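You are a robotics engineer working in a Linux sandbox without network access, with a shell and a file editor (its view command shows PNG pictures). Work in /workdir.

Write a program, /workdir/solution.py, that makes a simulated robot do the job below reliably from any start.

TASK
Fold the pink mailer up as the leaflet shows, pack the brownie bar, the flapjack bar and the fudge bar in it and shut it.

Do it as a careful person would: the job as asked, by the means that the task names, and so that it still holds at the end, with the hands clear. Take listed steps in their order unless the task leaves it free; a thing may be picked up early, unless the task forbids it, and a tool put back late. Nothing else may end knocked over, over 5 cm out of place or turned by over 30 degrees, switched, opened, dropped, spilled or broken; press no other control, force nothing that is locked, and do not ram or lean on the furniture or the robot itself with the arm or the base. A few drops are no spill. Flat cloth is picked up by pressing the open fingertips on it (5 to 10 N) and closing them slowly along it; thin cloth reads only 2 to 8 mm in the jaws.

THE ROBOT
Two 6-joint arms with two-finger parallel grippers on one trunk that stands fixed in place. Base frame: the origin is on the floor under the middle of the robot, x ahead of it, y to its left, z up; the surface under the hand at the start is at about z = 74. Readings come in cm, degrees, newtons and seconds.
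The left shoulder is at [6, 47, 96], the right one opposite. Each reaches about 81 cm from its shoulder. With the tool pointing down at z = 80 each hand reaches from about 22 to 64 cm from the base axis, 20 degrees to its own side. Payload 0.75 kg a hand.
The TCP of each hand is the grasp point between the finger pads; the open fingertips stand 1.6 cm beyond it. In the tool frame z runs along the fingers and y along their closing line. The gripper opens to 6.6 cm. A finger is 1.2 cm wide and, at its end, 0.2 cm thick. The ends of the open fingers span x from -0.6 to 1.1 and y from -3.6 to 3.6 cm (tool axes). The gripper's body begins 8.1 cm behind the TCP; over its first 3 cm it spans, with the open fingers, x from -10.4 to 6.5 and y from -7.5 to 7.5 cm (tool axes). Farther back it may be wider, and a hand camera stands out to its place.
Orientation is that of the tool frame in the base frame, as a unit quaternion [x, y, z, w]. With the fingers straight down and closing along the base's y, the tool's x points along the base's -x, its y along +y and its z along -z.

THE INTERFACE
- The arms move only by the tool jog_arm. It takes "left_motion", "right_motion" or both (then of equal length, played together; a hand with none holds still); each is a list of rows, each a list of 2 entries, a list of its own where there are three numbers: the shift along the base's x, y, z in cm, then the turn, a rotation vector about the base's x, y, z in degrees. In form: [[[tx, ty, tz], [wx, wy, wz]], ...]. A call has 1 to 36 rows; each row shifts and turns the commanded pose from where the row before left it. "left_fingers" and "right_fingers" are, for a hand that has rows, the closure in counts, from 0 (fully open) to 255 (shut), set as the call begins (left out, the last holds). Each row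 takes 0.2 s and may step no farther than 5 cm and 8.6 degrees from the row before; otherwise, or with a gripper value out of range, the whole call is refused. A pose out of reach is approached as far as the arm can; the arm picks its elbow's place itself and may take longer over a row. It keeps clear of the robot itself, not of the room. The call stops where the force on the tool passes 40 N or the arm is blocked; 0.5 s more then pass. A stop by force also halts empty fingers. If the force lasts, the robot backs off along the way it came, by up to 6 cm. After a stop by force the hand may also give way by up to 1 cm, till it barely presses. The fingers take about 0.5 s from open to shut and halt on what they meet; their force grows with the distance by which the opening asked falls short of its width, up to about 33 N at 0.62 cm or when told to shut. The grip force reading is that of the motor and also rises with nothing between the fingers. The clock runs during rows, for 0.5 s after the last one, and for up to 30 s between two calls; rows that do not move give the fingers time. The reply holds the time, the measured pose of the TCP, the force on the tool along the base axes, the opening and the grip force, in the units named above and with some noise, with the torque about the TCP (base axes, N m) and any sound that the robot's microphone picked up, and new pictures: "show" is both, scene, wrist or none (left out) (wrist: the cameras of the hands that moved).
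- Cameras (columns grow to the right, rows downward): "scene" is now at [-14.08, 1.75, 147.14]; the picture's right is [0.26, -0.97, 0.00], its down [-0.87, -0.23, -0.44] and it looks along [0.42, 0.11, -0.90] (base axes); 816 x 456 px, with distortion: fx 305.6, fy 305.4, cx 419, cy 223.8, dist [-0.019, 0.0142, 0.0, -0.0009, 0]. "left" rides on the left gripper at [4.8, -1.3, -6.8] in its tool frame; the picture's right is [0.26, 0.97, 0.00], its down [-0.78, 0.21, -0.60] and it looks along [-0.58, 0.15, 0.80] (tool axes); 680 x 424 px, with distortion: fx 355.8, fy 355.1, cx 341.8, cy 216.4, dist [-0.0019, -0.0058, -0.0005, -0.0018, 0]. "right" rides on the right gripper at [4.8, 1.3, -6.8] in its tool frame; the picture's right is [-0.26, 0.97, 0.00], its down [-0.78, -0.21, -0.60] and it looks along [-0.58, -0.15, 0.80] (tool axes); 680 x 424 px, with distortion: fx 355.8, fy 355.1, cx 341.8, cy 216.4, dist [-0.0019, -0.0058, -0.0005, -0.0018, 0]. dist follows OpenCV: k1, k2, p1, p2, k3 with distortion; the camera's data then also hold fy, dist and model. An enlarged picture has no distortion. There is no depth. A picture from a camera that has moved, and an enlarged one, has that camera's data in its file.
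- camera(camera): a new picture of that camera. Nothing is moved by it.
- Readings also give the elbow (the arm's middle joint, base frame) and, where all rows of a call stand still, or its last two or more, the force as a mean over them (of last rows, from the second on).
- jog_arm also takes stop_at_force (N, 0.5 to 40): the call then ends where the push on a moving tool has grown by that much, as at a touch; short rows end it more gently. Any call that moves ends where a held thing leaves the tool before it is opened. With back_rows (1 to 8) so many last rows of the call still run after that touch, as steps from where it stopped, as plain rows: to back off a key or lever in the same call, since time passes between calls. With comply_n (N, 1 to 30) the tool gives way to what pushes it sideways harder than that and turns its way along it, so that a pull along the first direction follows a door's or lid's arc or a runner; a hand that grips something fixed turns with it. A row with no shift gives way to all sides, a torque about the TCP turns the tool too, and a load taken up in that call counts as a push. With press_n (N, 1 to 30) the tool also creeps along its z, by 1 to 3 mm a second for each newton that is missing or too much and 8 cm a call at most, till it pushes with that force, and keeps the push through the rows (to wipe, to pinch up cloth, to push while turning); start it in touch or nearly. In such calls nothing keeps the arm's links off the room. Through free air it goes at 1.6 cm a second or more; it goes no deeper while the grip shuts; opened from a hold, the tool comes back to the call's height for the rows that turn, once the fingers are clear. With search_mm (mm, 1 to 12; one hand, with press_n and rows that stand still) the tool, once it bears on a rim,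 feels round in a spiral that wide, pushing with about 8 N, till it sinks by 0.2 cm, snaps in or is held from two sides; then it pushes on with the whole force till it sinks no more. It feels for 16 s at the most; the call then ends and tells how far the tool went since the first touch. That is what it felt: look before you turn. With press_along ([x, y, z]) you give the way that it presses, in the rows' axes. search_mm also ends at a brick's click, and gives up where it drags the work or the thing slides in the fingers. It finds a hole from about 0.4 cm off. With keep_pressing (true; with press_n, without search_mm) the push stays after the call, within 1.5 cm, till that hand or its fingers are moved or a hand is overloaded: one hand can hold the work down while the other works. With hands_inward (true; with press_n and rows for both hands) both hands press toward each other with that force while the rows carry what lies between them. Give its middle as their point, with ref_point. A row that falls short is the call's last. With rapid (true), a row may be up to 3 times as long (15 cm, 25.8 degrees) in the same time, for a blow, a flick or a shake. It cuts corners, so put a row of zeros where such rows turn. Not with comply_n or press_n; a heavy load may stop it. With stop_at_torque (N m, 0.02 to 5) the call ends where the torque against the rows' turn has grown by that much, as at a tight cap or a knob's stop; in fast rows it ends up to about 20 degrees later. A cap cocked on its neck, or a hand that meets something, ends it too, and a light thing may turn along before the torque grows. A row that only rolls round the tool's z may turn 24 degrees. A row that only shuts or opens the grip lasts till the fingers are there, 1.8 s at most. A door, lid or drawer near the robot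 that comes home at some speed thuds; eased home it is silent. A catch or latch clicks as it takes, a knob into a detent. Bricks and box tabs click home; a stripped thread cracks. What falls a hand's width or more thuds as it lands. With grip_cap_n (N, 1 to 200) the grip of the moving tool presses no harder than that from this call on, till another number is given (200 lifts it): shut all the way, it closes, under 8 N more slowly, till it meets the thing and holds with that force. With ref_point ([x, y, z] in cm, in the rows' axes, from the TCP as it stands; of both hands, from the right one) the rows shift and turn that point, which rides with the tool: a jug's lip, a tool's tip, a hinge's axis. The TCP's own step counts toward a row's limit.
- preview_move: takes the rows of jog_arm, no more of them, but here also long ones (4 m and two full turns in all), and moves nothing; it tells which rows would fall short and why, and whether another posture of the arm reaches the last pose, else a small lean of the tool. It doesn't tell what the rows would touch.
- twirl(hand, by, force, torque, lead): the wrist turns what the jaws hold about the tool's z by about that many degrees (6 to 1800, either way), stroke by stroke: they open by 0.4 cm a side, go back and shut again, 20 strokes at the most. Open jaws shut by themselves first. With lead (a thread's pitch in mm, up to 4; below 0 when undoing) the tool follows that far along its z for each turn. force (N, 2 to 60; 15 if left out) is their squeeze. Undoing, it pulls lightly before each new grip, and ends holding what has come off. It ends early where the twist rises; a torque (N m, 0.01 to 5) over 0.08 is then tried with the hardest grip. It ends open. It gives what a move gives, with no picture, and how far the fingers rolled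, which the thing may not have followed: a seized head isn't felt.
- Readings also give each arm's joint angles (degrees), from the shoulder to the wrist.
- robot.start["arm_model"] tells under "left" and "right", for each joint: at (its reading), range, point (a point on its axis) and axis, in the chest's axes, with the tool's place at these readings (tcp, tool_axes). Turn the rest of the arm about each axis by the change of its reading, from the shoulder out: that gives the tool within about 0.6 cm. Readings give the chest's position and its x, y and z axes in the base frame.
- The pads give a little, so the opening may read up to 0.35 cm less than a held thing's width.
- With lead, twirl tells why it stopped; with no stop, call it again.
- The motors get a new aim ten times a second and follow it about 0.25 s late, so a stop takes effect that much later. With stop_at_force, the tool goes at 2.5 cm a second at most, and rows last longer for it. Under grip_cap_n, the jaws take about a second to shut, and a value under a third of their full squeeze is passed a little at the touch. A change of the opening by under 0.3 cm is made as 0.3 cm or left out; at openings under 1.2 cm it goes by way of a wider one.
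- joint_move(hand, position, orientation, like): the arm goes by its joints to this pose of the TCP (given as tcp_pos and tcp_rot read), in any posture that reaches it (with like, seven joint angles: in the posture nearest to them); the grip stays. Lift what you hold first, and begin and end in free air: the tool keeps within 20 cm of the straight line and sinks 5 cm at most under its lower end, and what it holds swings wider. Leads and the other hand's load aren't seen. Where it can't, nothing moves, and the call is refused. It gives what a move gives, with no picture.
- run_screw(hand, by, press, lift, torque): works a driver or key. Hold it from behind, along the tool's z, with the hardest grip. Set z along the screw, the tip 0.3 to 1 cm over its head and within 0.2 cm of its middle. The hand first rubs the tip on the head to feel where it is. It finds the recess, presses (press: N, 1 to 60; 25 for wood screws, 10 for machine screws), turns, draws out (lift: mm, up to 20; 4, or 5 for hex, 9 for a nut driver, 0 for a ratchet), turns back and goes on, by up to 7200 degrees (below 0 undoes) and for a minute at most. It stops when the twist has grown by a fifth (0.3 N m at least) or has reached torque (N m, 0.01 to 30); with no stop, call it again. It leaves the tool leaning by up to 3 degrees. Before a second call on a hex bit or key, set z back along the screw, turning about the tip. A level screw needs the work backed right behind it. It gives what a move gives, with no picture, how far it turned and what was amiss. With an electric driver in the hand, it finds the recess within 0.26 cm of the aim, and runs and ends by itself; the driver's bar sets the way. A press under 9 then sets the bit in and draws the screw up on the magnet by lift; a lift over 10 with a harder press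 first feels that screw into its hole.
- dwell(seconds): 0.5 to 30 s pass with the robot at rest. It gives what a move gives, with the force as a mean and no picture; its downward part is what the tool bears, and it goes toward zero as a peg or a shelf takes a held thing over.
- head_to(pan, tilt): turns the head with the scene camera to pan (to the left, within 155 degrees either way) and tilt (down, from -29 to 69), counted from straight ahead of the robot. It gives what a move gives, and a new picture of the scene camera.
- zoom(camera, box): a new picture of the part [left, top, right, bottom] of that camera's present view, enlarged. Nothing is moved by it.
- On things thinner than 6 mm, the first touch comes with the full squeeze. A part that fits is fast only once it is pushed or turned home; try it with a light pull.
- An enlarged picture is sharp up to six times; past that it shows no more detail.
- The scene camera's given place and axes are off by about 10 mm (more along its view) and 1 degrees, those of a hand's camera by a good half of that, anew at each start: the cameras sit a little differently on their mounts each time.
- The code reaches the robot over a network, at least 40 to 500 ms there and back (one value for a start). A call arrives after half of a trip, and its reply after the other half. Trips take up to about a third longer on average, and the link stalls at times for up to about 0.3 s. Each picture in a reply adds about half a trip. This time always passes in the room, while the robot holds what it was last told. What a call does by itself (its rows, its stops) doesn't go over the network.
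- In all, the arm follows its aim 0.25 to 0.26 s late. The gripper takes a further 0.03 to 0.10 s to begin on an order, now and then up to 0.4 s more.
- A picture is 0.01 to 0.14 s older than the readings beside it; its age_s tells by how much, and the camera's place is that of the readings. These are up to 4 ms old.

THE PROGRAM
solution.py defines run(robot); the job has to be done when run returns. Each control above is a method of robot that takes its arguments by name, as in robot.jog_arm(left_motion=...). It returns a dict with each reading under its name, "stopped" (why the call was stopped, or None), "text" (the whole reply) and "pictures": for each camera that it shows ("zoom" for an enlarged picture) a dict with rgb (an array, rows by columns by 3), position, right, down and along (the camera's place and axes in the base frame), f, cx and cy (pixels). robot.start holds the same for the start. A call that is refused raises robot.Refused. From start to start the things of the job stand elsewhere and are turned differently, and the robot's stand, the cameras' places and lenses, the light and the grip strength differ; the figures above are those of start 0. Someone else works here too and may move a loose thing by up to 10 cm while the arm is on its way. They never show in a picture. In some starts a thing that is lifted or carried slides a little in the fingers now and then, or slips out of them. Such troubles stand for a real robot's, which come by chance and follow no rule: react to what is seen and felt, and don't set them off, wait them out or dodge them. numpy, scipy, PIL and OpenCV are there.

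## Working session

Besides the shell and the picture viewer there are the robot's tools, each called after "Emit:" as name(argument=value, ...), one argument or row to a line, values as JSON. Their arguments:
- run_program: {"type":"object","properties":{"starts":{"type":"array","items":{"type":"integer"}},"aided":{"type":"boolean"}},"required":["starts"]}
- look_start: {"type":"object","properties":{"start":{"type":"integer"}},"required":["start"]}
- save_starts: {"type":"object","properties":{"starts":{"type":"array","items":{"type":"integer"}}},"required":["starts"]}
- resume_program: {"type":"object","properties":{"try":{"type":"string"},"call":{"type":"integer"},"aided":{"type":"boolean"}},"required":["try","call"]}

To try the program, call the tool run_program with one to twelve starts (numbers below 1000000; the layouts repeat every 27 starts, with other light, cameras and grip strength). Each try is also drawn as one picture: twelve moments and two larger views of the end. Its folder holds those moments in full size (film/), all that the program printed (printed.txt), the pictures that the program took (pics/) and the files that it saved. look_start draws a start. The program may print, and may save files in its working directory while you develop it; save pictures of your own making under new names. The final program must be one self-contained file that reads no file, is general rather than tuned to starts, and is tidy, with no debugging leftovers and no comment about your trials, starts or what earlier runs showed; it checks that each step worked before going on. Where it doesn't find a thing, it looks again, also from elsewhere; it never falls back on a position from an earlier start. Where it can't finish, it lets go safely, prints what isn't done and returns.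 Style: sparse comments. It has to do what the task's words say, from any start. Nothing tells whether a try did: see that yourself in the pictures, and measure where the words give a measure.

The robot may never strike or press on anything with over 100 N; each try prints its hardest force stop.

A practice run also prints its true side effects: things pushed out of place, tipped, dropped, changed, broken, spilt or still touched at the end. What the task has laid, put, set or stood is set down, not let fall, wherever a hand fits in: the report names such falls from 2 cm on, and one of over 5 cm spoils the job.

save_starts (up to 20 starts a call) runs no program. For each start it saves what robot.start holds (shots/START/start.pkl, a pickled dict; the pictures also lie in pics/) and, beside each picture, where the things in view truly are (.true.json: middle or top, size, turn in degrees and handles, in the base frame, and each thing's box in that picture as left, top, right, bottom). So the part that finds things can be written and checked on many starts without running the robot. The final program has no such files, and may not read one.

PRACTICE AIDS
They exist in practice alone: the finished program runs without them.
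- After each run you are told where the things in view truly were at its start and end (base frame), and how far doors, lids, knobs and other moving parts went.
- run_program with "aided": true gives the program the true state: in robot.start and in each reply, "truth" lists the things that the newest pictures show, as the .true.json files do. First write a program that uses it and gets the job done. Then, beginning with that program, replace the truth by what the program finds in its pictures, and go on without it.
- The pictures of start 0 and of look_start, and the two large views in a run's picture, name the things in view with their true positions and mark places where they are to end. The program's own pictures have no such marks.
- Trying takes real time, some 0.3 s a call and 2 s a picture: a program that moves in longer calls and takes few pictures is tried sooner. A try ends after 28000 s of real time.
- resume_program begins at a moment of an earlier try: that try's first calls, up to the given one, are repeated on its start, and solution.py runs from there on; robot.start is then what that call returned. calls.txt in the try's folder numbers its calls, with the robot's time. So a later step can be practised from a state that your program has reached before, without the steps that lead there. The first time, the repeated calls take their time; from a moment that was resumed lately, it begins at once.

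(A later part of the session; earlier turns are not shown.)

```bash
cd /workdir; cat dev/p2_vision.py dev/p4_survey.py
```

```text
# ---------------------------------------------------------------- pictures

class Lens:
    """A camera's place (its axes are right, down and along) and its projection."""

    def __init__(self, position, axes, focal, centre, dist):
        self.position, self.axes, self.focal, self.centre, self.dist = position, axes, focal, centre, dist

    @staticmethod
    def of(pic):
        axes = Rotation.from_matrix(np.c_[pic['right'], pic['down'], pic['along']]).as_matrix()
        dist = pic.get('dist')
        return Lens(vec(*pic['position']), axes, vec(pic['f'], pic.get('fy') or pic['f']),
                    vec(pic['cx'], pic['cy']), np.zeros(5) if dist is None else vec(*dist))

    def placed(self, position, axes):
        return Lens(position, axes, self.focal, self.centre, self.dist)

    def nudged(self, x):
        return self.placed(self.position + x[:3], turn(x[3:6]) @ self.axes)

    def depth(self, points):
        return (points - self.position) @ self.axes[:, 2]

    def project(self, points):
        p = (np.atleast_2d(points) - self.position) @ self.axes
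        x, y = np.clip(p[:, :2] / np.maximum(p[:, 2:], 0.5), -50, 50).T
        k1, k2, p1, p2, k3 = self.dist
        r2 = np.minimum(x * x + y * y, 3.0)
        gain = 1 + r2 * (k1 + r2 * (k2 + r2 * k3))
        bent = np.c_[x * gain + 2 * p1 * x * y + p2 * (r2 + 2 * x * x), y * gain + p1 * (r2 + 2 * y * y) + 2 * p2 * x * y]
        return bent * self.focal + self.centre

    def on_level(self, pixels, z):
        """Where the rays through these pixels meet the height z."""
        K = np.array([[self.focal[0], 0, self.centre[0]], [0, self.focal[1], self.centre[1]], [0, 0, 1]])
        xy = cv2.undistortPoints(np.asarray(pixels, float).reshape(-1, 1, 2), K, self.dist).reshape(-1, 2)
        rays = np.c_[xy, np.ones(len(xy))] @ self.axes.T
        return self.position + rays * ((z - self.position[2]) / np.minimum(rays[:, 2:], -1e-3))


def ramp(v, low, high):
    return np.clip((v - low) / (high - low), 0, 1)


class Picture:
    """A picture with maps of what looks like pink card, like wood and like the black robot."""

    def __init__(self, pic):
        self.rgb = np.asarray(pic['rgb'])
        self.lens = Lens.of(pic)
        self.size = vec(*self.rgb.shape[1::-1])
        smooth = cv2.GaussianBlur(self.rgb.astype(np.float32), (0, 0), 0.9)
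        log = np.log(smooth + 8)
        self.red, self.blue = log[..., 0] - log[..., 1], log[..., 2] - log[..., 1]
        self.bright, self.white = smooth.max(2), np.maximum(log.min(2), 4)
        magenta = self.red + self.blue
        self.pink = ramp(magenta, 0.0, 0.13) * ramp(self.blue, -0.34, -0.2) * ramp(self.bright, 55, 85)
        self.wood = ramp(-magenta, -0.08, 0.0) * np.maximum(ramp(-self.blue, 0.16, 0.26) * ramp(self.bright, 45, 70), ramp(self.bright, 120, 150))

    def inside(self, pixels, margin=3):
        return ((pixels > margin) & (pixels < self.size - 1 - margin)).all(-1)


def sample(image, pixels):
    return map_coordinates(image, [pixels[..., 1], pixels[..., 0]], order=1, mode='nearest')


def fill(shape, lens, polygons):
    mask = np.zeros(shape, np.uint8)
    for polygon in polygons:
        if lens.depth(polygon).min() > 1:
            cv2.fillPoly(mask, [np.round(lens.project(polygon) * 8).astype(np.int32)], 255, shift=3)
    return mask


def open_rim(picture, lens, mailer):
    """The rim points that should show against the table: their indices, pixels, normals and pixels to the cm."""
    points, outward = mailer.rim(lens.position)
    along = np.roll(points, -1, 0) - points
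    along = np.where(np.abs((outward * np.roll(outward, -1, 0)).sum(1, keepdims=True)) > 0.9999,
                     along, points - np.roll(points, 1, 0))
    pixels = lens.project(points)
    tangent = lens.project(points + 0.05 * along) - pixels
    normal = np.c_[-tangent[:, 1], tangent[:, 0]] / (np.linalg.norm(tangent, axis=1, keepdims=True) + 1e-9)
    normal *= np.sign((normal * (lens.project(points + 0.05 * outward) - pixels)).sum(1, keepdims=True))
    mask = fill(picture.pink.shape, lens, mailer.outlines().values())
    scale = lens.focal[0] / np.maximum(lens.depth(points), 1)
    clear = (0.3 * scale).clip(3, 12)[:, None]
    free = (sample(mask, pixels + normal * clear) == 0) & (sample(mask, pixels + normal * 2 * clear) == 0)
    index = np.flatnonzero(free & picture.inside(pixels) & (lens.depth(points) > 3))
    return index, pixels[index], normal[index], scale[index]


def find_rim(picture, lens, mailer, reach):
    """Finds the mailer's silhouette within reach (cm) of where it is expected.

    Returns the indices of the rim points that were found, their pixels, and normals as long as one over the tolerance.
    """
    index, pixels, normal, scale = open_rim(picture, lens, mailer)
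    if not len(index):
        return index, pixels, normal
    reach = (reach * scale).clip(3, 140)[:, None]
    steps = np.arange(-int(reach.max()) - 10, reach.max() + 10.1, 0.5)
    line = pixels[:, None] + steps[:, None] * normal[:, None]
    pink = uniform_filter1d(sample(picture.pink, line), 5, axis=1)
    wood = uniform_filter1d(sample(picture.wood, line) * picture.inside(line, 1), 7, axis=1)
    score = (np.roll(pink, 4, 1) - np.roll(pink, -4, 1)) * np.roll(pink, 8, 1) * np.maximum(
        np.roll(wood, -8, 1), np.roll(wood, -14, 1))
    score *= (np.abs(steps) <= reach)
    best = (score * (1 - 0.4 * np.abs(steps) / reach)).argmax(1)
    rows = np.arange(len(index))
    window = np.clip(best[:, None] + np.arange(-5, 6), 0, len(steps) - 1)
    weight = score[rows[:, None], window].clip(0) ** 2 + 1e-9
    offset = (weight * steps[window]).sum(1, keepdims=True) / weight.sum(1, keepdims=True)
    good = score[rows, best] > 0.45
    return index[good], (pixels + offset * normal)[good], (normal / np.maximum(reach / 4, 1))[good]


def agreement(picture, lens, mailer, within=0.25):
    """How many rim points show where they are expected, and how many plainly do not."""
    _, pixels, normal, scale = open_rim(picture, lens, mailer)
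    step = normal * np.maximum(within * scale, 3)[:, None]
    seen = picture.inside(pixels + step) & picture.inside(pixels - step)
    (pink_in, wood_in), (pink_out, wood_out) = ((sample(picture.pink, p) > 0.5, sample(picture.wood, p) > 0.5)
                                                for p in (pixels - step, pixels + step))
    return vec((seen & pink_in & wood_out).sum(), (seen & (wood_in & wood_out | pink_in & pink_out)).sum())


def fit_rims(pictures, model, x, prior, reaches):
    """Fits x so that the mailer's silhouette matches in all pictures.

    model(x) gives a (lens, mailer) for each picture and prior(x) further residuals. Returns x
    and the counts of the rim points that agree and that do not.
    """
    for reach in reaches:
        found = [find_rim(picture, lens, mailer, reach) for picture, (lens, mailer) in zip(pictures, model(x))]

        def residuals(x):
            miss = np.concatenate([((lens.project(mailer.rim(lens.position)[0][index]) - pixels) * normal).sum(1)
                                   for (lens, mailer), (index, pixels, normal) in zip(model(x), found)])
            return np.r_[np.sign(miss) * np.sqrt(np.log1p(miss * miss)), prior(x)]

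        x = least_squares(residuals, x, max_nfev=12, xtol=1e-4, ftol=1e-4).x
    return x, sum(agreement(picture, *view) for picture, view in zip(pictures, model(x)))


def place_mailer(picture, mailer, reaches):
    x, counts = fit_rims([picture], lambda x: [(picture.lens, mailer.changed(x))], np.zeros(3), lambda x: x / 3, reaches)
    return mailer.changed(x), counts


def search_mailer(picture, mailer, yaws):
    """Searches the whole table for the place where the mailer, folded as it is, covers most pink and least wood."""
    lens, cell, corner, shape = picture.lens, 0.5, vec(-10, -70), (200, 280)
    grid = np.dstack([*(np.indices(shape) * cell + corner[:, None, None]), np.full(shape, TABLE)])
    pixels = lens.project(grid.reshape(-1, 3)).reshape(*shape, 2)
    evidence = ((sample(picture.pink, pixels) - sample(picture.wood, pixels)) * picture.inside(pixels)).astype(np.float32)
    best = -np.inf, 0, mailer
    for yaw in yaws:
        shadow = np.zeros((181, 181), np.uint8)
        for outline in Mailer(mailer.x, mailer.y, yaw, mailer.folds).outlines().values():
            rays = outline - lens.position
            cast = (lens.position + rays * (TABLE - lens.position[2]) / rays[:, 2:])[:, :2]
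            cv2.fillPoly(shadow, [np.round(((cast - vec(mailer.x, mailer.y)) / cell + 90)[:, ::-1] * 8).astype(np.int32)], 1, shift=3)
        score = cv2.filter2D(evidence, -1, np.float32(shadow), borderType=cv2.BORDER_CONSTANT)
        if score.max() > best[0]:
            place = corner + cell * vec(*np.unravel_index(score.argmax(), shape))
            best = score.max(), score.max() / shadow.sum(), Mailer(*place, yaw, mailer.folds)
    return best[1:]


class Likeness:
    """Tells how well a mailer matches a picture: by the pink that it covers and by the lines along its cut edges."""

    def __init__(self, picture, blur):
        self.picture, self.lens = picture, picture.lens
        self.evidence = picture.pink - picture.wood
        image = cv2.GaussianBlur(np.log(picture.rgb.astype(np.float32) + 20), (0, 0), 0.7)
        gx, gy = (cv2.Sobel(image, -1, *d) / 8 for d in ((1, 0), (0, 1)))
        xx, xy, yy = (cv2.GaussianBlur(g.mean(2), (0, 0), 1.0) for g in (gx * gx, gx * gy, gy * gy))
        contrast = np.hypot(xx - yy, 2 * xy) + 1e-9
        white = cv2.dilate(ramp(cv2.morphologyEx(image[..., 1], cv2.MORPH_TOPHAT, np.ones((7, 7))), 0.06, 0.16), np.ones((3, 3)))
        strength = ramp(np.sqrt(contrast), 0.012, 0.04) * (cv2.erode(picture.bright, np.ones((9, 9))) > 45) * (0.6 + 2 * white) / contrast
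        self.lines = [cv2.GaussianBlur(g * strength, (0, 0), blur) * np.hypot(1, blur / 1.7) for g in (xx - yy, 2 * xy)]

    def __call__(self, mailer):
        points, along = mailer.cuts(self.lens.position)
        pixels = self.lens.project(points)
        dx, dy = (self.lens.project(points + 0.7 * along) - pixels).T
        length = np.hypot(dx, dy) + 1e-9
        line = ((dy * dy - dx * dx) * sample(self.lines[0], pixels) - 2 * dx * dy * sample(self.lines[1], pixels)) / length ** 2
        covered = fill(self.evidence.shape, self.lens, mailer.outlines().values())
        return cv2.mean(self.evidence, covered)[0] * cv2.countNonZero(covered) + 4 * (
            (line.clip(0) - 0.25) * length * self.picture.inside(pixels)).sum()


SPANS = {'back': (0, 110), 'front': (0, 120), 'ear': (-45, 130), 'outer': (0, 95), 'top': (0, 100), 'inner': (0, 120),
         'lid': (0, 95), 'tuck': (0, 130), 'wing': (-20, 130)}


def match_folds(picture, mailer, names):
    """Searches the mailer's place close by, and all angles of the folds named, for the best likeness."""
    def best(candidates):
        return max(candidates, key=likeness)

    for blur, reach, wide in ((4, 1.6, True), (2, 0.6, True), (0.8, 0.2, False)):
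        likeness = Likeness(picture, blur)
        for way in np.diag([1, 1, 4]):
            mailer = best(mailer.changed(way * d) for d in np.linspace(-reach, reach, 9))
        for name in names:
            low, high = SPANS[name.split()[-1]]
            angles = np.arange(low, high + 1, 1.5 * blur) if wide else np.clip(mailer.folds[name] + np.arange(-4, 4.1, 0.8), low, high)
            mailer = best(mailer.changed(folds={name: angle}) for angle in [mailer.folds[name], *angles])
    return mailer


def fit_bar(picture, name, frame, spread):
    """Fits x so that the edges of a bar's top and of its label match; frame(x) gives the axes and the middle of that top."""
    t = np.linspace(-0.4, 0.4, 12)
    edges = np.array([np.c_[u + 0 * t, t, 0 * t] for u in (-0.5, -0.35, 0.35, 0.5)] + [np.c_[t, v + 0 * t, 0 * t] for v in (-0.5, 0.5)])
    edges, across = edges * BARS[name], np.eye(3)[[0, 0, 0, 0, 1, 1], None]

    def cost(x):
        R, middle = frame(x)
        a, b = (picture.lens.project((edges + d * across).reshape(-1, 3) @ R.T + middle) for d in (-blur, blur))
        steps = np.array([(sample(image, a) - sample(image, b)) * picture.inside(a) * picture.inside(b) for image in images])
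        return 0.02 * np.sum((x / spread) ** 2) - np.tanh(2 * np.linalg.norm(steps.reshape(3, 6, -1).mean(2), axis=0)) @ vec(1, 2, 2, 1, 1.5, 1.5)

    x = np.zeros(len(spread))
    scale = picture.lens.focal[0] / picture.lens.depth(frame(x)[1])
    for blur in np.maximum((0.35, 0.15, 0.07), 1 / scale):
        images = [cv2.GaussianBlur(image, (0, 0), 0.8 * blur * scale) for image in (picture.red, picture.blue, 0.4 * picture.white)]
        x = min((x + blur * spread * d for d in itertools.product((0, -3, -1.5, 1.5, 3), repeat=3)), key=cost)
        x = minimize(cost, x, method='Nelder-Mead', options={'initial_simplex': x + blur * np.r_[[0 * spread], np.diag(spread)], 'xatol': 0.01}).x
    return x


def find_bar(picture, name, near=None, reach=0):
    """Searches for a white label between ends of a bar's colour, on the whole table or within reach of where it should be.

    Returns the bar's x, y and yaw, or None.
    """
    length, width, height = BARS[name]
    wood = min(np.median(np.r_[picture.red[(picture.blue < -0.3) & (picture.bright > 70)], 0.2]), 0.34)
    colours = {'brownie': ramp(picture.red - wood, 0.09, 0.17) * ramp(-picture.blue, 0.18, 0.28),
               'fudge': ramp(-picture.red, 0.15, 0.35), 'flapjack': ramp(-picture.blue, 0.62, 0.8)}
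    cell, corner, shape, yaws = 0.35, vec(10, -66), (190, 378), np.arange(0, 180, 6)
    if near is not None:
        corner, shape, yaws = near[:2] - 40 * cell, (81, 81), near[2] + np.arange(-12, 13, 4)
    grid = np.dstack([*(np.indices(shape) * cell + corner[:, None, None]), np.full(shape, TABLE + height)])
    pixels = picture.lens.project(grid.reshape(-1, 3)).reshape(*shape, 2)
    seen = np.float32(picture.inside(pixels) & (picture.lens.depth(grid) > 2))
    white, ends = (np.float32(sample(image, pixels)) * seen for image in (picture.white, 2 * colours[name] - sum(colours.values())))
    offsets = np.moveaxis(np.indices((41, 41)) - 20, 0, -1) * cell

    def mean(image, zone):
        return cv2.filter2D(image, -1, np.float32(zone)) / np.maximum(cv2.filter2D(seen, -1, np.float32(zone)), 0.4 * zone.sum())

    best = 0.0, None
    for yaw in yaws:
        u, v = np.moveaxis(np.abs(offsets @ rz(yaw)[:2, :2]), -1, 0)
        middle, top = (u < 0.35 * length) & (v < width / 2), (u < length / 2) & (v < width / 2)
        around = (u < length / 2) & (v < width / 2 + 0.8) & ~middle
        colour = mean(ends, top & ~middle)
        if near is not None:
            colour = (1 + colour) / 2 * (np.linalg.norm(grid[..., :2] - near[:2], axis=2) < reach)
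        whole = cv2.filter2D(seen, -1, np.float32(around)) > (0.8 if near is None else 0.5) * around.sum()
        score = ramp(mean(white, middle) - mean(white, around), 0.05, 0.7) * colour * whole
        if score.max() > best[0]:
            best = score.max(), vec(*grid[np.unravel_index(score.argmax(), shape)][:2], yaw)
    find_bar.score = best[0]
    if best[0] < 0.22:
        return None
    bar = best[1]
    return bar + fit_bar(picture, name, lambda x: (rz(bar[2] + x[2]), vec(*(bar + x)[:2], TABLE + height)), vec(1, 1, 12))


def finger_outline():
    """Points on the silhouette of the open fingers as a hand's camera sees it, with tangents."""
    points, tangents = [], []
    for s in (1, -1):
        corners = np.array([(1.47, 1.63, -1.9), (0.75, 0.16, 1.6), (0.75, 0, 1.6), (-0.25, 0, 1.6), (-1.46, 0.32, -1.9)])
        corners[:, 1] = s * (corners[:, 1] + OPEN / 2)
        for a, b, n in zip(corners, corners[1:], (10, 2, 8, 10)):
            points += [a + (b - a) * (k + 0.5) / n for k in range(n)]
            tangents += [s * (b - a)] * n
    return np.array(points), np.array(tangents)


def fit_mount(picture, lens):
    """Corrects a hand camera's place in its tool frame by where the open fingers show."""
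    points, tangents = finger_outline()

    def expected(lens):
        pixels = lens.project(points)
        t = lens.project(points + 0.01 * tangents) - pixels
        return pixels, np.c_[-t[:, 1], t[:, 0]] / np.linalg.norm(t, axis=1, keepdims=True)

    blurred = cv2.GaussianBlur(np.log(picture.bright + 25), (0, 0), 3)
    normal = expected(lens)[1]
    shifts = np.array(list(itertools.product(np.arange(-1.8, 1.9, 0.2), repeat=3)))
    pixels = lens.project((points - shifts[:, None]).reshape(-1, 3)).reshape(len(shifts), -1, 2)
    contrast = (sample(blurred, pixels + 7 * normal) - sample(blurred, pixels - 7 * normal)).mean(1)
    x = np.r_[shifts[contrast.argmax()], 0, 0, 0]
    for reach in (16, 10, 6, 4):
        pixels, normal = expected(lens.nudged(x))
        steps = np.arange(-reach, reach + 0.1, 0.25)
        slope = np.gradient(sample(picture.bright, pixels[:, None] + steps[:, None] * normal[:, None]), axis=1)
        slope = uniform_filter1d(slope, 5, axis=1)
        edge, seen = pixels + steps[slope.argmax(1), None] * normal, slope.max(1) > 1.2

        def residuals(x):
            return np.r_[((lens.nudged(x).project(points) - edge) * normal).sum(1)[seen] / 0.5, x[:3] / 0.5, x[3:] / 0.4]

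        result = least_squares(residuals, x, loss='soft_l1', f_scale=2)
        x = result.x
    return lens.nudged(x), int((np.abs(result.fun[:-6]) < 3).sum())


# ---------------------------------------------------------------- finding things

FIRST_VIEWS = ((3, 14, 18, 0, 10, -25), (4, 14, 11, 8, 20, 10), (8, 16, 9, 0, 5, 60))
CLOSE_VIEWS = ((6, 12, 8, -15, 0, -60), (8, 26, 8, 20, 50, -110), (16, 13, 8, 15, 0, -90), (7, 22, 8, -10, 55, 30),
               (14, 12, 8, 10, 0, 75), (23, 18, 8, -25, 55, 135))
SCENE_SPREAD = vec(1, 1, 1.5, 1, 1, 1)
DRIFT_SPREAD = vec(0.06, 0.06, 0.06, 0.15, 0.15, 0.15)


def leaning(x, y, roll=0):
    """Tool axes with the wrist leaning by x away from the robot and by y to the left."""
    return rx(-y) @ ry(x) @ rz(roll) @ DOWN


class Bench(Rig):
    """The robot and what it knows of the table."""

    def __init__(self, robot):
        super().__init__(robot)
        self.mailer = Mailer(32, 0, 0)
        self.seen_folds = self.mailer.folds
        self.scene, self.scene_error = None, np.zeros(6)
        self.views, self.lays = [], []

    def find_mounts(self, pictures):
        for arm in self.arms.values():
            picture, (p, R) = Picture(pictures[arm.hand]), arm.tcp
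            arm.mount = fit_mount(picture, picture.lens.placed((picture.lens.position - p) @ R, R.T @ picture.lens.axes))[0]

    def overview(self, pan=0):
        """A picture of the whole table with the arms out of the way."""
        self.park_both()
        picture = Picture(self.call('head_to', pan=pan, tilt=48)['pictures']['scene'])
        self.scene = picture.lens
        picture.lens = picture.lens.nudged(self.scene_error)
        return picture

    def mailer_view(self):
        """An enlarged picture of the mailer from the head's camera."""
        pixels, size = self.scene.nudged(self.scene_error).project(np.concatenate(list(self.mailer.outlines().values()))), vec(816, 456)
        half = size * np.clip(((np.ptp(pixels, axis=0) / 2 + 14) / size).max(), 0.1, 0.5)
        middle = np.clip((pixels.min(0) + pixels.max(0)) / 2, half, size - half)
        picture = Picture(self.call('zoom', camera='scene', box=np.r_[middle - half, middle + half].round().tolist())['pictures']['zoom'])
        picture.lens = picture.lens.nudged(self.scene_error)
        return picture

    def find_mailer(self, shapes=({},)):
        """Searches the whole table for the mailer in one of these shapes."""
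        for pan in (0, 25, -25):
            picture = self.overview(pan)
            found = [search_mailer(picture, self.mailer.changed(folds=shape), range(-90, 91, 5)) for shape in shapes]
            found = [place_mailer(picture, mailer, (3, 1.8, 0.8))[0] for score, mailer in found if score > 0.4]
            if found:
                self.mailer = max(found, key=Likeness(picture, 2))
                return self.overview() if pan else picture
        raise Trouble('the mailer is not to be seen')

    def align_scene(self):
        """Brings the scene camera into line with the hands, by the flat blank that both have seen."""
        self.park_both()
        self.scene_error = np.zeros(6)
        picture = self.mailer_view()
        self.scene_error, counts = fit_rims([picture], lambda x: [(picture.lens.nudged(x), self.mailer)], self.scene_error,
                                            lambda x: x / SCENE_SPREAD, (4, 2.5, 1.4, 0.7, 0.35, 0.2))
        print('   scene', self.scene_error, counts)

    def survey(self, names=(), guesses=()):
        """Finds the mailer's place and the folds named from the head's camera. The guesses are other shapes that it may have."""
        self.park_both()
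        shapes = [self.mailer.folds, *(self.mailer.folds | guess for guess in guesses), self.seen_folds]
        fits = []
        while len(fits) < 2 and all(doubt > 0.3 for doubt, _ in fits):
            if fits:
                self.find_mailer(shapes)
            picture = self.mailer_view()
            mailer = place_mailer(picture, self.mailer, (3, 1.5, 0.7))[0]
            mailer = max([mailer] + [mailer.changed(folds=shape) for shape in shapes], key=Likeness(picture, 4))
            standing = ['back'] * (mailer.folds['back'] > 20 and 'back' not in names)
            self.mailer, (good, bad) = place_mailer(picture, match_folds(picture, mailer, [*standing, *names]), (0.5, 0.25))
            report(self, picture, [*standing, *names], good, bad)
            fits.append(((bad + 10) / (good + 1), self.mailer))
        doubt, self.mailer = min(fits, key=lambda fit: fit[0])
        if doubt > 0.6:
            raise Trouble('the mailer does not look as it should')
        self.seen_folds = self.mailer.folds

    def check_place(self):
        picture = self.mailer_view()
        good, bad = agreement(picture, picture.lens, self.mailer, 1.0)
        print('   place', good, bad)
        if bad > 0.4 * good + 5:
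            raise Trouble('the mailer has moved')

    def calibrate(self, stances, reaches):
        """Finds the arms' errors and the flat blank's exact place from all the hands' pictures of it."""
        arms, views, lays = list(self.arms.values()), list(self.views), self.lays + [self.mailer]
        for n in range(len(stances)):
            paths = {}
            for k, arm in enumerate(arms):
                x, y, z, pitch, lean, roll = stances[n - k]
                at = vec(max(self.mailer.x + x, 33), np.clip(self.mailer.y, -5, 5) + arm.side * y, TABLE + z)
                paths[arm] = [Pose(at + vec(0, arm.side * k, 2 * k), leaning(pitch, arm.side * lean, arm.side * roll)) for k in (1.5, 0)]
                self.go(arm, paths[arm])
            reply = self.move(paths, rest=1, free=True, show='wrist')
            views += [(k, len(lays) - 1, arm.joints, Picture(reply['pictures'][arm.hand])) for k, arm in enumerate(arms)]

        def model(x):
            return [(arms[k].lens_at(joints, x[12 * k:12 * k + 12]), lays[n].changed(x[24 + 3 * n:])) for k, n, joints, _ in views]

        spread = np.r_[ARM_SPREAD, ARM_SPREAD, [2.5, 2.5, 3] * len(lays)]
        x = np.r_[arms[0].calibrated, arms[1].calibrated, [0, 0, 0] * len(lays)]
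        x, (good, bad) = fit_rims([view[3] for view in views], model, x, lambda x: x / spread, reaches)
        print('   calib', x, good, bad, [tuple(agreement(v[3], *m).astype(int).tolist()) for v, m in zip(views, model(x))])
        if good < 100 or bad > 0.2 * good:
            raise Trouble("the hands' pictures of the blank do not agree")
        self.views, self.lays = views, [lay.changed(x[24 + 3 * n:]) for n, lay in enumerate(lays)]
        self.mailer = self.lays[-1]
        for k, arm in enumerate(arms):
            arm.errors = arm.calibrated = x[12 * k:12 * k + 12]
        self.align_scene()

    def look(self, reply, moved=0.3, folds=()):
        """Corrects the mailer's place and the folds named by the hands' pictures."""
        arms = [arm for arm in self.arms.values() if arm.hand in reply['pictures'] and arm.width > 5]
        pictures = [Picture(reply['pictures'][arm.hand]) for arm in arms]
        n = 6 * len(arms)

        def mailer(x):
            return self.mailer.changed(x[n:n + 3], {name: self.mailer.folds[name] + a for name, a in zip(folds, x[n + 3:])})

        def errors(x, k):
            return arms[k].calibrated + np.r_[np.zeros(6), x[6 * k:6 * k + 6]]

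        def model(x):
            folded = mailer(x)
            return [(arm.lens_at(arm.joints, errors(x, k)), folded) for k, arm in enumerate(arms)]

        spread = np.r_[np.tile(DRIFT_SPREAD, len(arms)), moved, moved, 3 * moved, [15] * len(folds)]
        x, (good, bad) = fit_rims(pictures, model, np.zeros(len(spread)), lambda x: x / spread, (2.5, 1.4, 0.7, 0.35, 0.15))
        for arm, picture, (lens, m) in zip(arms, pictures, model(x)): draw(picture, lens, m, 'fit_' + arm.hand)
        print('   look', x[n:n + 3], (int(good), int(bad)), {k: round(float(mailer(x).folds[k]), 1) for k in folds}, vec(mailer(x).x, mailer(x).y, mailer(x).yaw))
        if bad > good + 5:
            raise Trouble('the mailer is not where it was')
        for k, arm in enumerate(arms):
            arm.errors = errors(x, k)
        self.mailer = mailer(x)
```

```bash
cd /workdir; cat dev/p5_fold.py dev/p7_bars.py dev/p8_lid.py
```

```text
# ---------------------------------------------------------------- handling card

EX, EY, UP = np.eye(3)
FINGER = 0.16
PRY_TRIES = ((-1.3, 0.3), (-1.6, 0.25), (-1.0, 0.35), (-2.0, 0.3), (-1.3, 0.15), (-0.6, 0.4), (-1.5, 0.5), (-2.4, 0.3))
DRAG_SPOTS = ((0, 20), (4, 20), (4, 13), (0, 13), (4, 7), (9, 13), (9, 7), (15, 7), (19, 12), (22, 7))
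# Corners of the gripper's body, from the fingertips, in the tool's axes.
HULL = np.array([(x, s * y, z) for s in (1, -1) for x, y, z in ((2, 7.5, -8.9), (-2.5, 7.5, -8.9), (6.5, 2.9, -9.1), (-10.4, 2.1, -10.6),
                                                                 (-10.4, 2.1, -15))])


def awkwardness(arm, pose, reach):
    """How far a pose overstretches the arm or brings the hand's body near the table, the robot's plate or the leaflet."""
    x, y, z = (pose.at + HULL @ pose.axes.T).T
    excess = vec(arm.stretch(pose) - reach, TABLE + 3 - z.min(), np.minimum(19.5 - x, 86 - z).max(), np.minimum(x - 55, 28 - np.abs(y)).max() / 10)
    return 3 * excess.clip(0).sum()


def swung(start, toward, angle):
    """The direction start, turned by this angle toward a direction square to it."""
    return start * cosd(angle) + toward * sind(angle)


class Folder(Bench):

    def at(self, point, axes, push=(0, 0, 0), mailer=None):
        mailer = mailer or self.mailer
        return Pose(mailer.to_base(point), mailer.axes @ axes, mailer.axes @ vec(*push))

    def finger_at(self, point, axes, which, width=OPEN, push=(0, 0, 0)):
        """The pose that brings the end of the finger on the side which to this point."""
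        return self.at(point - axes[:, 1] * np.sign(axes[:, 1] @ which) * (width + FINGER) / 2, axes, push)

    def on_panel(self, name, point, axes, folds=None):
        """A pose that is given in the flat blank, carried along with a panel."""
        R, t = self.mailer.changed(folds=folds).frames()[name]
        return Pose(t + R @ vec(*point), R @ axes)

    def fold(self, angles):
        self.mailer = self.mailer.changed(folds=angles)

    def backed_off(self, pose, by):
        """Poses that lead back along the fingers, and then away from the standing lid or the robot's plate."""
        back = pose.shifted(-by * pose.axes[:, 2])
        x, y, z = self.mailer.from_base(back.at)
        away = vec(-3, 0, 1) * (self.mailer.folds['back'] > 60 and x > -4 and z > 4) + vec(2, 0, 6) * (back.at[0] < 30 and z < 12)
        return [back, back.shifted(away)]

    def approach(self, paths, widths, off=5.0, show='wrist'):
        """Brings each hand along its fingers to where its path begins, and takes pictures there."""
        leads = {arm: self.backed_off(path[0], off)[::-1] + path[:1] for arm, path in paths.items()}
        for arm, path in paths.items():
            self.go(arm, leads[arm] + path[1:])
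        return self.move({arm: lead[1:] for arm, lead in leads.items()}, widths=widths, rest=1, free=True, show=show, grip_cap_n=200)

    def withdraw(self, *arms, by=6.0, **options):
        return self.move({arm: [arm.goal.shifted(np.zeros(3)), *self.backed_off(arm.goal, by)] for arm in arms}, **options)

    def hovering(self, spots):
        return {arm: [self.at((*point, 2.5), axes)] for arm, (point, axes) in spots.items()}

    def press(self, spots, force=12):
        """Presses each hand's shut fingers on its spot, given as a point and tool axes."""
        self.move({arm: [self.at((*point, 0.6), axes), self.at((*point, 0.1), axes), self.at((*point, 0.1), axes, -force * UP)]
                   for arm, (point, axes) in spots.items()}, step=0.5)

    def let_go(self, *arms, by=7.0):
        """Takes pressing fingers straight up off the card, then away."""
        lifted = {arm: arm.goal.shifted(1.5 * UP) for arm in arms}
        self.move({arm: [arm.goal.shifted(np.zeros(3)), pose, pose, *self.backed_off(pose, by)] for arm, pose in lifted.items()})

    def drag(self, target, spots):
        """Slides the mailer over the table under both hands' fingertips."""
        def poses(share, z, force=0):
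            there = self.mailer.changed(share * self.mailer.way_to(target))
            return {arm: self.at((*point, z), axes, -force * UP, there) for arm, (point, axes) in spots.items()}

        def paths(*stages):
            return {arm: [stage[arm] for stage in stages] for arm in spots}

        self.approach(paths(poses(0, 2.5), poses(0, 0), poses(1, 0)), dict.fromkeys(spots, 0), show=None)
        self.press(spots, 10)
        self.check_place()
        self.move(paths(*[poses(share, 0.1, 10) for share in np.linspace(0.2, 1, 5)]), step=1.2, rest=1)
        self.mailer = self.mailer.changed(self.mailer.way_to(target))
        self.let_go(*spots)

    def flat_spots(self, target):
        """The two spots on the flat blank that lie farthest apart and stay handy while it is dragged."""
        def choices(arm):
            for (x, y), lean in itertools.product(DRAG_SPOTS, (0, 10, 20)):
                spot = (x, y * arm.side), self.mailer.axes.T @ leaning(0, lean * arm.side)
                path = [self.at((*spot[0], 0), spot[1], mailer=mailer) for mailer in (self.mailer, target)]
                room = arm.posture_for(path)[0] if max(map(arm.stretch, path)) < REACH else 0
                cost = 5 * sum(awkwardness(arm, pose, 56) for pose in path) + 2 * max(10 - room, 0) + 0.1 * lean
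                yield cost, np.array([pose.at - 9 * pose.axes[:, 2] for pose in path]), spot

        def cost(pair):
            apart = pair[0][1] - pair[1][1]
            return pair[0][0] + pair[1][0] + 10 * (21 - apart[:, 1]).clip(0).sum() - np.linalg.norm(apart, axis=1).sum()

        pair = min(itertools.product(*map(choices, self.arms.values())), key=cost)
        return {arm: choice[2] for arm, choice in zip(self.arms.values(), pair)}

    def pry(self, arm, name, edge, out, axes, angle, enough):
        """Raises a flat panel a little: the jaws span it, close on its edge and roll about the inner finger."""
        def pose(a, width=OPEN, z=0.0, force=0):
            roll = turn(np.cross(out, UP) * a)
            return self.at(vec(*edge, z) - (OPEN - gap) * out + roll @ out * width / 2, roll @ axes, -force * UP)

        tilt, gap = PRY_TRIES[0]
        self.look(self.approach({arm: [pose(tilt, z=6), pose(angle)]}, {arm: OPEN}, 3), 1.0, [name])
        holds = 0
        for tilt, gap in PRY_TRIES:
            if self.mailer.folds[name] >= enough or holds >= 3:
                return
            self.look(self.move({arm: [pose(tilt, z=1.8)]}, step=1.5, rest=1, free=True, show='wrist'))
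            self.move({arm: [pose(tilt, z=0.8)]}, step=0.5, rest=1, free=True)
            self.move({arm: [pose(tilt), pose(tilt, force=20)]}, step=0.4)
            self.move({arm: [pose(tilt, force=20)]}, widths={arm: OPEN - gap - 0.8}, grip_cap_n=8, rest=2)
            span = arm.width
            angles = np.r_[np.arange(tilt, 3, 0.7), 4, 6, np.linspace(10, angle, 4)]
            self.move({arm: [pose(a, span, force=np.interp(a, (8, 20), (20, 12))) for a in angles]}, step=2)
            holds += arm.squeeze > 3 and arm.width > 5.9
            reply = self.move({arm: [pose(angles[-1], span), pose(angles[-1], span, 1.5), pose(tilt, z=7), pose(tilt, z=6)]},
                              widths={arm: OPEN}, grip_cap_n=200, rest=1, show='wrist')
            self.look(reply, 1.0, [name])
        if self.mailer.folds[name] < enough:
            raise Trouble(f'the {name} would not come off the table')

    def hem(self, arm, name, along, stages, holds, seconds=0):
        """Sweeps a flap round its crease with one finger and squeezes it flat, from where it springs back to square.

        A stage gives the finger's place beyond the crease, above it and along it, the hand's slant and its opening.
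        """
        parent, pivot, axis, _ = PANELS[name]
        out = np.cross(UP, vec(*axis, 0))
        upright = self.mailer.folds[parent] if parent == 'lid' else 88

        def pose(beyond, above, place, slant, width):
            axes = tool_axes(-swung(out, along, slant), UP)
            axes = axes @ rz(180 * (axes[:, 0] @ along > 0))
            lean = np.interp(above * (beyond > 0) + 4 * (beyond <= 0), (0, 4), (self.mailer.folds[parent], upright))
            finger = self.on_panel(parent, vec(*pivot, 0) + place * along + beyond * out + above * UP, axes, {parent: lean}).at
            square = self.mailer.changed(folds={parent: upright}).frames()[parent][0]
            return Pose(finger - square[:, 2] * (width + FINGER) / 2, square @ axes)

        def sweep():
            return [pose(*stage) for stage in stages]

        stages = [(stages[0][0], stages[0][1] + 4.6 * sind(min(self.mailer.folds[name], 0)), *stages[0][2:]), *stages[1:]]
        self.approach({arm: [sweep()[0].shifted(-4 * sweep()[0].axes[:, 2])] + sweep()} | self.hovering(holds),
                      {arm: stages[0][-1]} | dict.fromkeys(holds, 0), 4, None)
        if holds:
            self.press(holds, 15)
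        for width, group in itertools.groupby(stages, lambda stage: stage[-1]):
            self.move({arm: [pose(*stage) for stage in group]}, widths={arm: width}, step=1.0, rest=1, free=width == stages[0][-1])
            if width < 1 and seconds:
                self.call('dwell', seconds=seconds)
        self.fold({name: 92})
        self.withdraw(arm, by=12, step=1.5)
        if holds:
            self.let_go(*holds)


# ---------------------------------------------------------------- the bars

GRIP_HEIGHT = 0.6
# Each bar's Y in the box, and the hand's lean that keeps its fingers off the side wall.
SLOTS = {'brownie': (4.85, -12), 'fudge': (-5.35, 12), 'flapjack': (-0.5, 0)}


def on_table(bar):
    return Pose(vec(bar[0], bar[1], TABLE), rz(bar[2]))


def gripping(bar, pitch, lean=0):
    """The hand's pose on a bar, whose own pose is that of the middle of its underside."""
    return Pose(bar.at + GRIP_HEIGHT * bar.axes[:, 2], bar.axes @ leaning(pitch, lean, 180))


class Packer(Walls):

    def sight(self, arm, reply):
        picture = Picture(reply['pictures'][arm.hand])
        picture.lens = arm.lens_at(arm.joints)
        return picture

    def in_slot(self, picture, name):
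        return find_bar(picture, name, vec(*self.mailer.to_base((0, SLOTS[name][0], 0))[:2], self.mailer.yaw), 2)

    def spot_bar(self, name, overview):
        """Looks for a bar in the head's picture, and then with each hand's camera."""
        bar = find_bar(overview, name)
        if bar is None and self.mailer.folds['left outer'] >= 75:
            bar = self.in_slot(overview, name)
        for arm, (x, y, roll) in itertools.product(self.arms.values(), ((30, 6, 180), (32, 30, 0), (40, 36, 150), (34, 44, 90))):
            if bar is None:
                path = [Pose(vec(x, y * arm.side, TABLE + z), leaning(0, 0, roll * arm.side)) for z in (25, 24)]
                self.go(arm, path)
                bar = find_bar(self.sight(arm, self.move({arm: path}, widths={arm: OPEN}, show='wrist')), name)
                self.park(arm)
        if bar is None:
            raise Trouble(f'the {name} bar is not to be seen')
        return bar

    def plan_grip(self, arm, bar, way, pitches, turns):
        """The handiest turn, pitch and lean of the hand for taking a bar along this way, and the hand's path."""
        def path(flip, pitch, lean, turned):
            grip = gripping(on_table(bar + vec(0, 0, flip)), pitch, lean)
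            onward = [gripping(Pose(pose.at, pose.axes @ rz(turned)), pitch) for pose in way]
            return [grip.shifted(7 * UP + 2 * grip.axes[:, 0]), grip, grip.shifted(3 * UP)] + onward

        def cost(choice):
            hover, grip, *_, last = path(*choice)
            return (awkwardness(arm, hover, 58) + awkwardness(arm, grip, 56.5) + awkwardness(arm, last, 58)
                    + 0.02 * abs(choice[1] + 12) + 0.15 * abs(choice[2]))

        for choice in sorted(itertools.product((0, 180), pitches, (0, 8, -8, 15, -15), turns), key=cost)[:60]:
            if max(map(arm.stretch, path(*choice))) < REACH - 0.5 and arm.posture_for(path(*choice))[0] > 4:
                return choice[:3], path(*choice)
        raise Trouble('a bar lies out of reach')

    @contextlib.contextmanager
    def lifted(self, name, bar, way, pitches, turns=(0,)):
        """Takes a bar up, and gives the arm, its pitch and its further path. On trouble, a bar that is still held is laid back."""
        arm = self.arms['left' if bar[1] > 0 else 'right']
        (flip, pitch, lean), path = self.plan_grip(arm, bar, way, pitches, turns)
        reply = self.approach({arm: path}, {arm: OPEN}, 3)
        for height in (2.2, 0):
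            seen = find_bar(self.sight(arm, reply), name, bar, 1 + 1.5 * height)
            if seen is None or np.hypot(*(seen - bar)[:2]) > 1 + 1.5 * height:
                raise Trouble(f'the {name} bar has moved')
            print('   bar', name, seen, seen - bar, round(find_bar.score, 2), flip, pitch, lean)
            bar = seen
            grip = gripping(on_table(bar + vec(0, 0, flip)), pitch, lean)
            reply = self.move({arm: [grip.shifted(height * UP)]}, step=1.2, rest=1, free=height > 0, show='wrist' if height else None)
        self.move({arm: [grip]}, widths={arm: 0}, grip_cap_n=4.5, rest=7)
        try:
            self.move({arm: [grip.shifted(3 * UP)]}, step=1.0, holding=True)
            if abs(arm.width - BARS[name][1] + 0.1) > 0.5:
                raise Trouble(f'the {name} bar is not in the hand')
            yield arm, pitch, path[3:]
        except Trouble:
            if arm.width > BARS[name][1] - 0.4 and arm.squeeze > 2.5:
                height = 9 if np.linalg.norm(arm.goal.at - grip.at) > 5 else 3
                self.lay_bar(arm, name, [pose.shifted((TABLE + height - pose.at[2]) * UP) for pose in (arm.goal, grip)] + [grip])
            raise

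    def lay_bar(self, arm, name, path):
        """Leads a bar down this path, lets go and leaves."""
        self.move({arm: path[:-1] + [path[-1].shifted(0.8 * UP)]}, step=1.2, holding=True, rest=1)
        self.move({arm: [path[-1].shifted(np.zeros(3), -UP)]}, step=0.3, rest=1)
        self.move({arm: path[-1:]}, widths={arm: BARS[name][1] + 0.6}, grip_cap_n=200, rest=2)
        self.move({arm: [path[-1].shifted(UP), path[-1].shifted(-9 * path[-1].axes[:, 2])]}, step=1.5)

    def shift_bar(self, name, bar, spot):
        way = [on_table(spot).shifted(3 * UP), on_table(spot)]
        with self.lifted(name, bar, way, range(-40, 13, 4), (0, 180)) as (arm, _, path):
            self.move({arm: path[:1]}, step=2, holding=True)
            self.lay_bar(arm, name, path[1:])

    def slide_in_hand(self, picture, name, bar):
        """How far a held bar is from its expected pose: along itself, upward and in pitch."""
        def frame(x):
            return bar.axes @ ry(x[2]), bar.at + bar.axes @ (vec(x[0], 0, x[1] + GRIP_HEIGHT) + ry(x[2]) @ vec(0, 0, BARS[name][2] - GRIP_HEIGHT))

        x = fit_bar(picture, name, frame, vec(1, 0.5, 10))
        print('   in hand', x)
        return x

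    def pack_bar(self, name, bar):
        """Lays a bar in its slot, and tells where the hand's camera then sees it."""
        y, lean = SLOTS[name]
        side = np.sign(bar[1])

        def slot(x, z):
            return self.at((x, y, CARD + BARS[name][1] / 2 * sind(abs(lean)) + z), rx(-lean))

        beside = self.at((-2, 22 * side, 0), rz(-25 * side))
        way = [beside.shifted(3 * UP), beside.shifted(8.5 * UP), slot(-0.3, 8.2), slot(0, 0.8)]
        with self.lifted(name, bar, way, (-12, -16)) as (arm, pitch, path):
            reply = self.move({arm: path[:3]}, step=2, holding=True, rest=1, show='wrist')
            held = arm.pose.axes @ leaning(pitch, 0, 180).T
            along, down, droop = self.slide_in_hand(self.sight(arm, reply), name, Pose(arm.pose.at - GRIP_HEIGHT * held[:, 2], held))
            if abs(along) > 1.5 or abs(droop) > 10:
                raise Trouble(f'the {name} bar slid in the fingers')
            self.lay_bar(arm, name, [gripping(slot(x - along, z), pitch) for x, z in ((0, 7), (0, 3), (0.3, 0))])
        return self.in_slot(self.sight(arm, self.withdraw(arm, by=3, widths={arm: OPEN}, show='wrist')), name)


# ---------------------------------------------------------------- the lid

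WING_SWEEP = ((3.6, -1.8, 17, 25, 4.6), (4, 0, 17, 25, 4.6), (3.7, 1.7, 17, 25, 4.6), (3, 3, 17, 25, 4.6), (1.8, 3.8, 17.2, 25, 4.6),
              (0, 3.9, 17.5, 25, 4.6), (0, 3.8, 17.5, 25, 3.8), (-1.8, 3.5, 18, 25, 3.8), (-1.8, 0.25, 18, 25, 0.3),
              (-1.8, 6.2, 18, 25, OPEN), (-1.8, 6.2, 18, 25, OPEN))


class Closer(Packer):

    def fold_tuck(self, arm, most=135):
        axes = tool_axes(-swung(arm.side * EY, EX, 25), UP)
        axes = axes @ rz(180 * (axes[:, 0] @ EX < 0))

        def pose(angle):
            return self.on_panel('tuck', (28, 6.9 * arm.side, 0), axes, {'tuck': angle})

        start, rest = self.mailer.folds['tuck'], 0.55 * (most - 8)
        there = [pose(angle) for angle in np.linspace(start, most, 10)]
        self.approach({arm: [there[0].shifted(-4 * there[0].axes[:, 2])] + there}, {arm: 4}, 3, None)
        self.move({arm: there[:1]}, step=1.2, free=True)
        self.move({arm: there[:1]}, widths={arm: 0}, rest=3)
        self.move({arm: there[1:]}, step=1.5)
        self.move({arm: [pose(angle) for angle in np.linspace(most, rest, 6)]}, step=1.5)
        self.fold({'tuck': rest})
        self.move({arm: [pose(rest)]}, widths={arm: 2.5}, rest=1)
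        self.withdraw(arm, by=9, step=1.5)

    @contextlib.contextmanager
    def side_held(self, arm):
        """Holds the box by a finished side wall, and gives the hand's pose."""
        grip = self.at((-2.4, 9.33 * arm.side, 4.3), leaning(-26, 0, 180))
        self.approach({arm: [grip.shifted(-4.5 * grip.axes[:, 2]), grip]}, {arm: 3}, 3, None)
        self.move({arm: [grip]}, step=1.2, free=True)
        self.move({arm: [grip]}, widths={arm: 0}, grip_cap_n=20, rest=5)
        if not 0.3 < arm.width < 1:
            raise Trouble('the side wall is not in the hand')
        yield grip
        self.move({arm: [arm.goal]}, widths={arm: 3}, grip_cap_n=200, rest=1)
        self.withdraw(arm, by=8)

    def slide_box(self, target):
        arm = self.arms['left']
        with self.side_held(arm) as grip:
            self.move({arm: [carried(grip, self.mailer, target, 'floor')]}, step=0.8, rest=1)
            self.mailer = self.mailer.changed(self.mailer.way_to(target))

    def turn_wing(self, arm, holder):
        with self.side_held(holder):
            self.hem(arm, arm.hand + ' wing', EX, WING_SWEEP, {}, 8 if self.mailer.folds[arm.hand + ' wing'] > 45 else 1.5)

    def shut_lid(self, arm, bend=116):
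        """Takes the lid's corner between the jaws, which bend the tuck in and keep it so till its edge is behind the front wall."""
        def ends(lid, tuck):
            folds = {'lid': lid, 'tuck': tuck}
            return [self.on_panel(name, (x, 3 * arm.side, -0.3), DOWN, folds).at for name, x in (('lid', 21), ('tuck', 27.6))]

        def span(tuck):
            return np.linalg.norm(np.subtract(*ends(0, tuck)))

        def pose(lid, tuck, width, force=0):
            on_lid, on_tuck = ends(lid, tuck)
            # The finger on the tuck stays above the front wall.
            dip = np.degrees(min(np.arctan2(on_lid[2] - on_tuck[2], np.linalg.norm((on_tuck - on_lid)[:2])),
                                 np.arcsin(min((on_lid[2] - TABLE - 7.4) / width, 1))))
            ahead, side, _ = self.mailer.axes.T
            across = swung(-ahead, -UP, dip)
            axes = tool_axes(-swung(np.cross(side, across), side * arm.side, np.interp(lid, (0, 46, 62), (70, 22, 8))), across)
            axes = axes @ rz(180 * (axes[:, 0] @ side * arm.side < 0))
            return Pose(on_lid + across * width / 2, axes, -force * UP)

        start, rest = self.mailer.folds['lid'], self.mailer.folds['tuck']
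        down = [pose(lid, rest, OPEN) for lid in np.linspace(start, 46, 7)]
        home = [pose(lid, bend, span(bend)) for lid in np.linspace(46, 90, 12)]
        self.approach({arm: [down[0].shifted(-4.5 * down[0].axes[:, 2])] + down + home}, {arm: OPEN}, 4, None)
        self.move({arm: down}, step=1.0, free=True)
        self.fold({'lid': 46})
        peek(self)
        for tuck in np.linspace(rest, bend, 4)[1:]:
            self.move({arm: [pose(46, tuck, span(tuck))]}, widths={arm: span(tuck)}, step=1.0, grip_cap_n=5)
        self.fold({'tuck': bend})
        peek(self)
        self.move({arm: home[:6]}, step=0.7); peek(self)
        self.move({arm: home[6:8]}, step=0.7); peek(self)
        self.fold({'lid': 90, 'tuck': 90})
        self.move({arm: home[8:] + [pose(90, bend, span(bend), 5)]}, step=0.7, rest=1)
        peek(self)
        self.call('dwell', seconds=20)
        self.let_go(arm)
```

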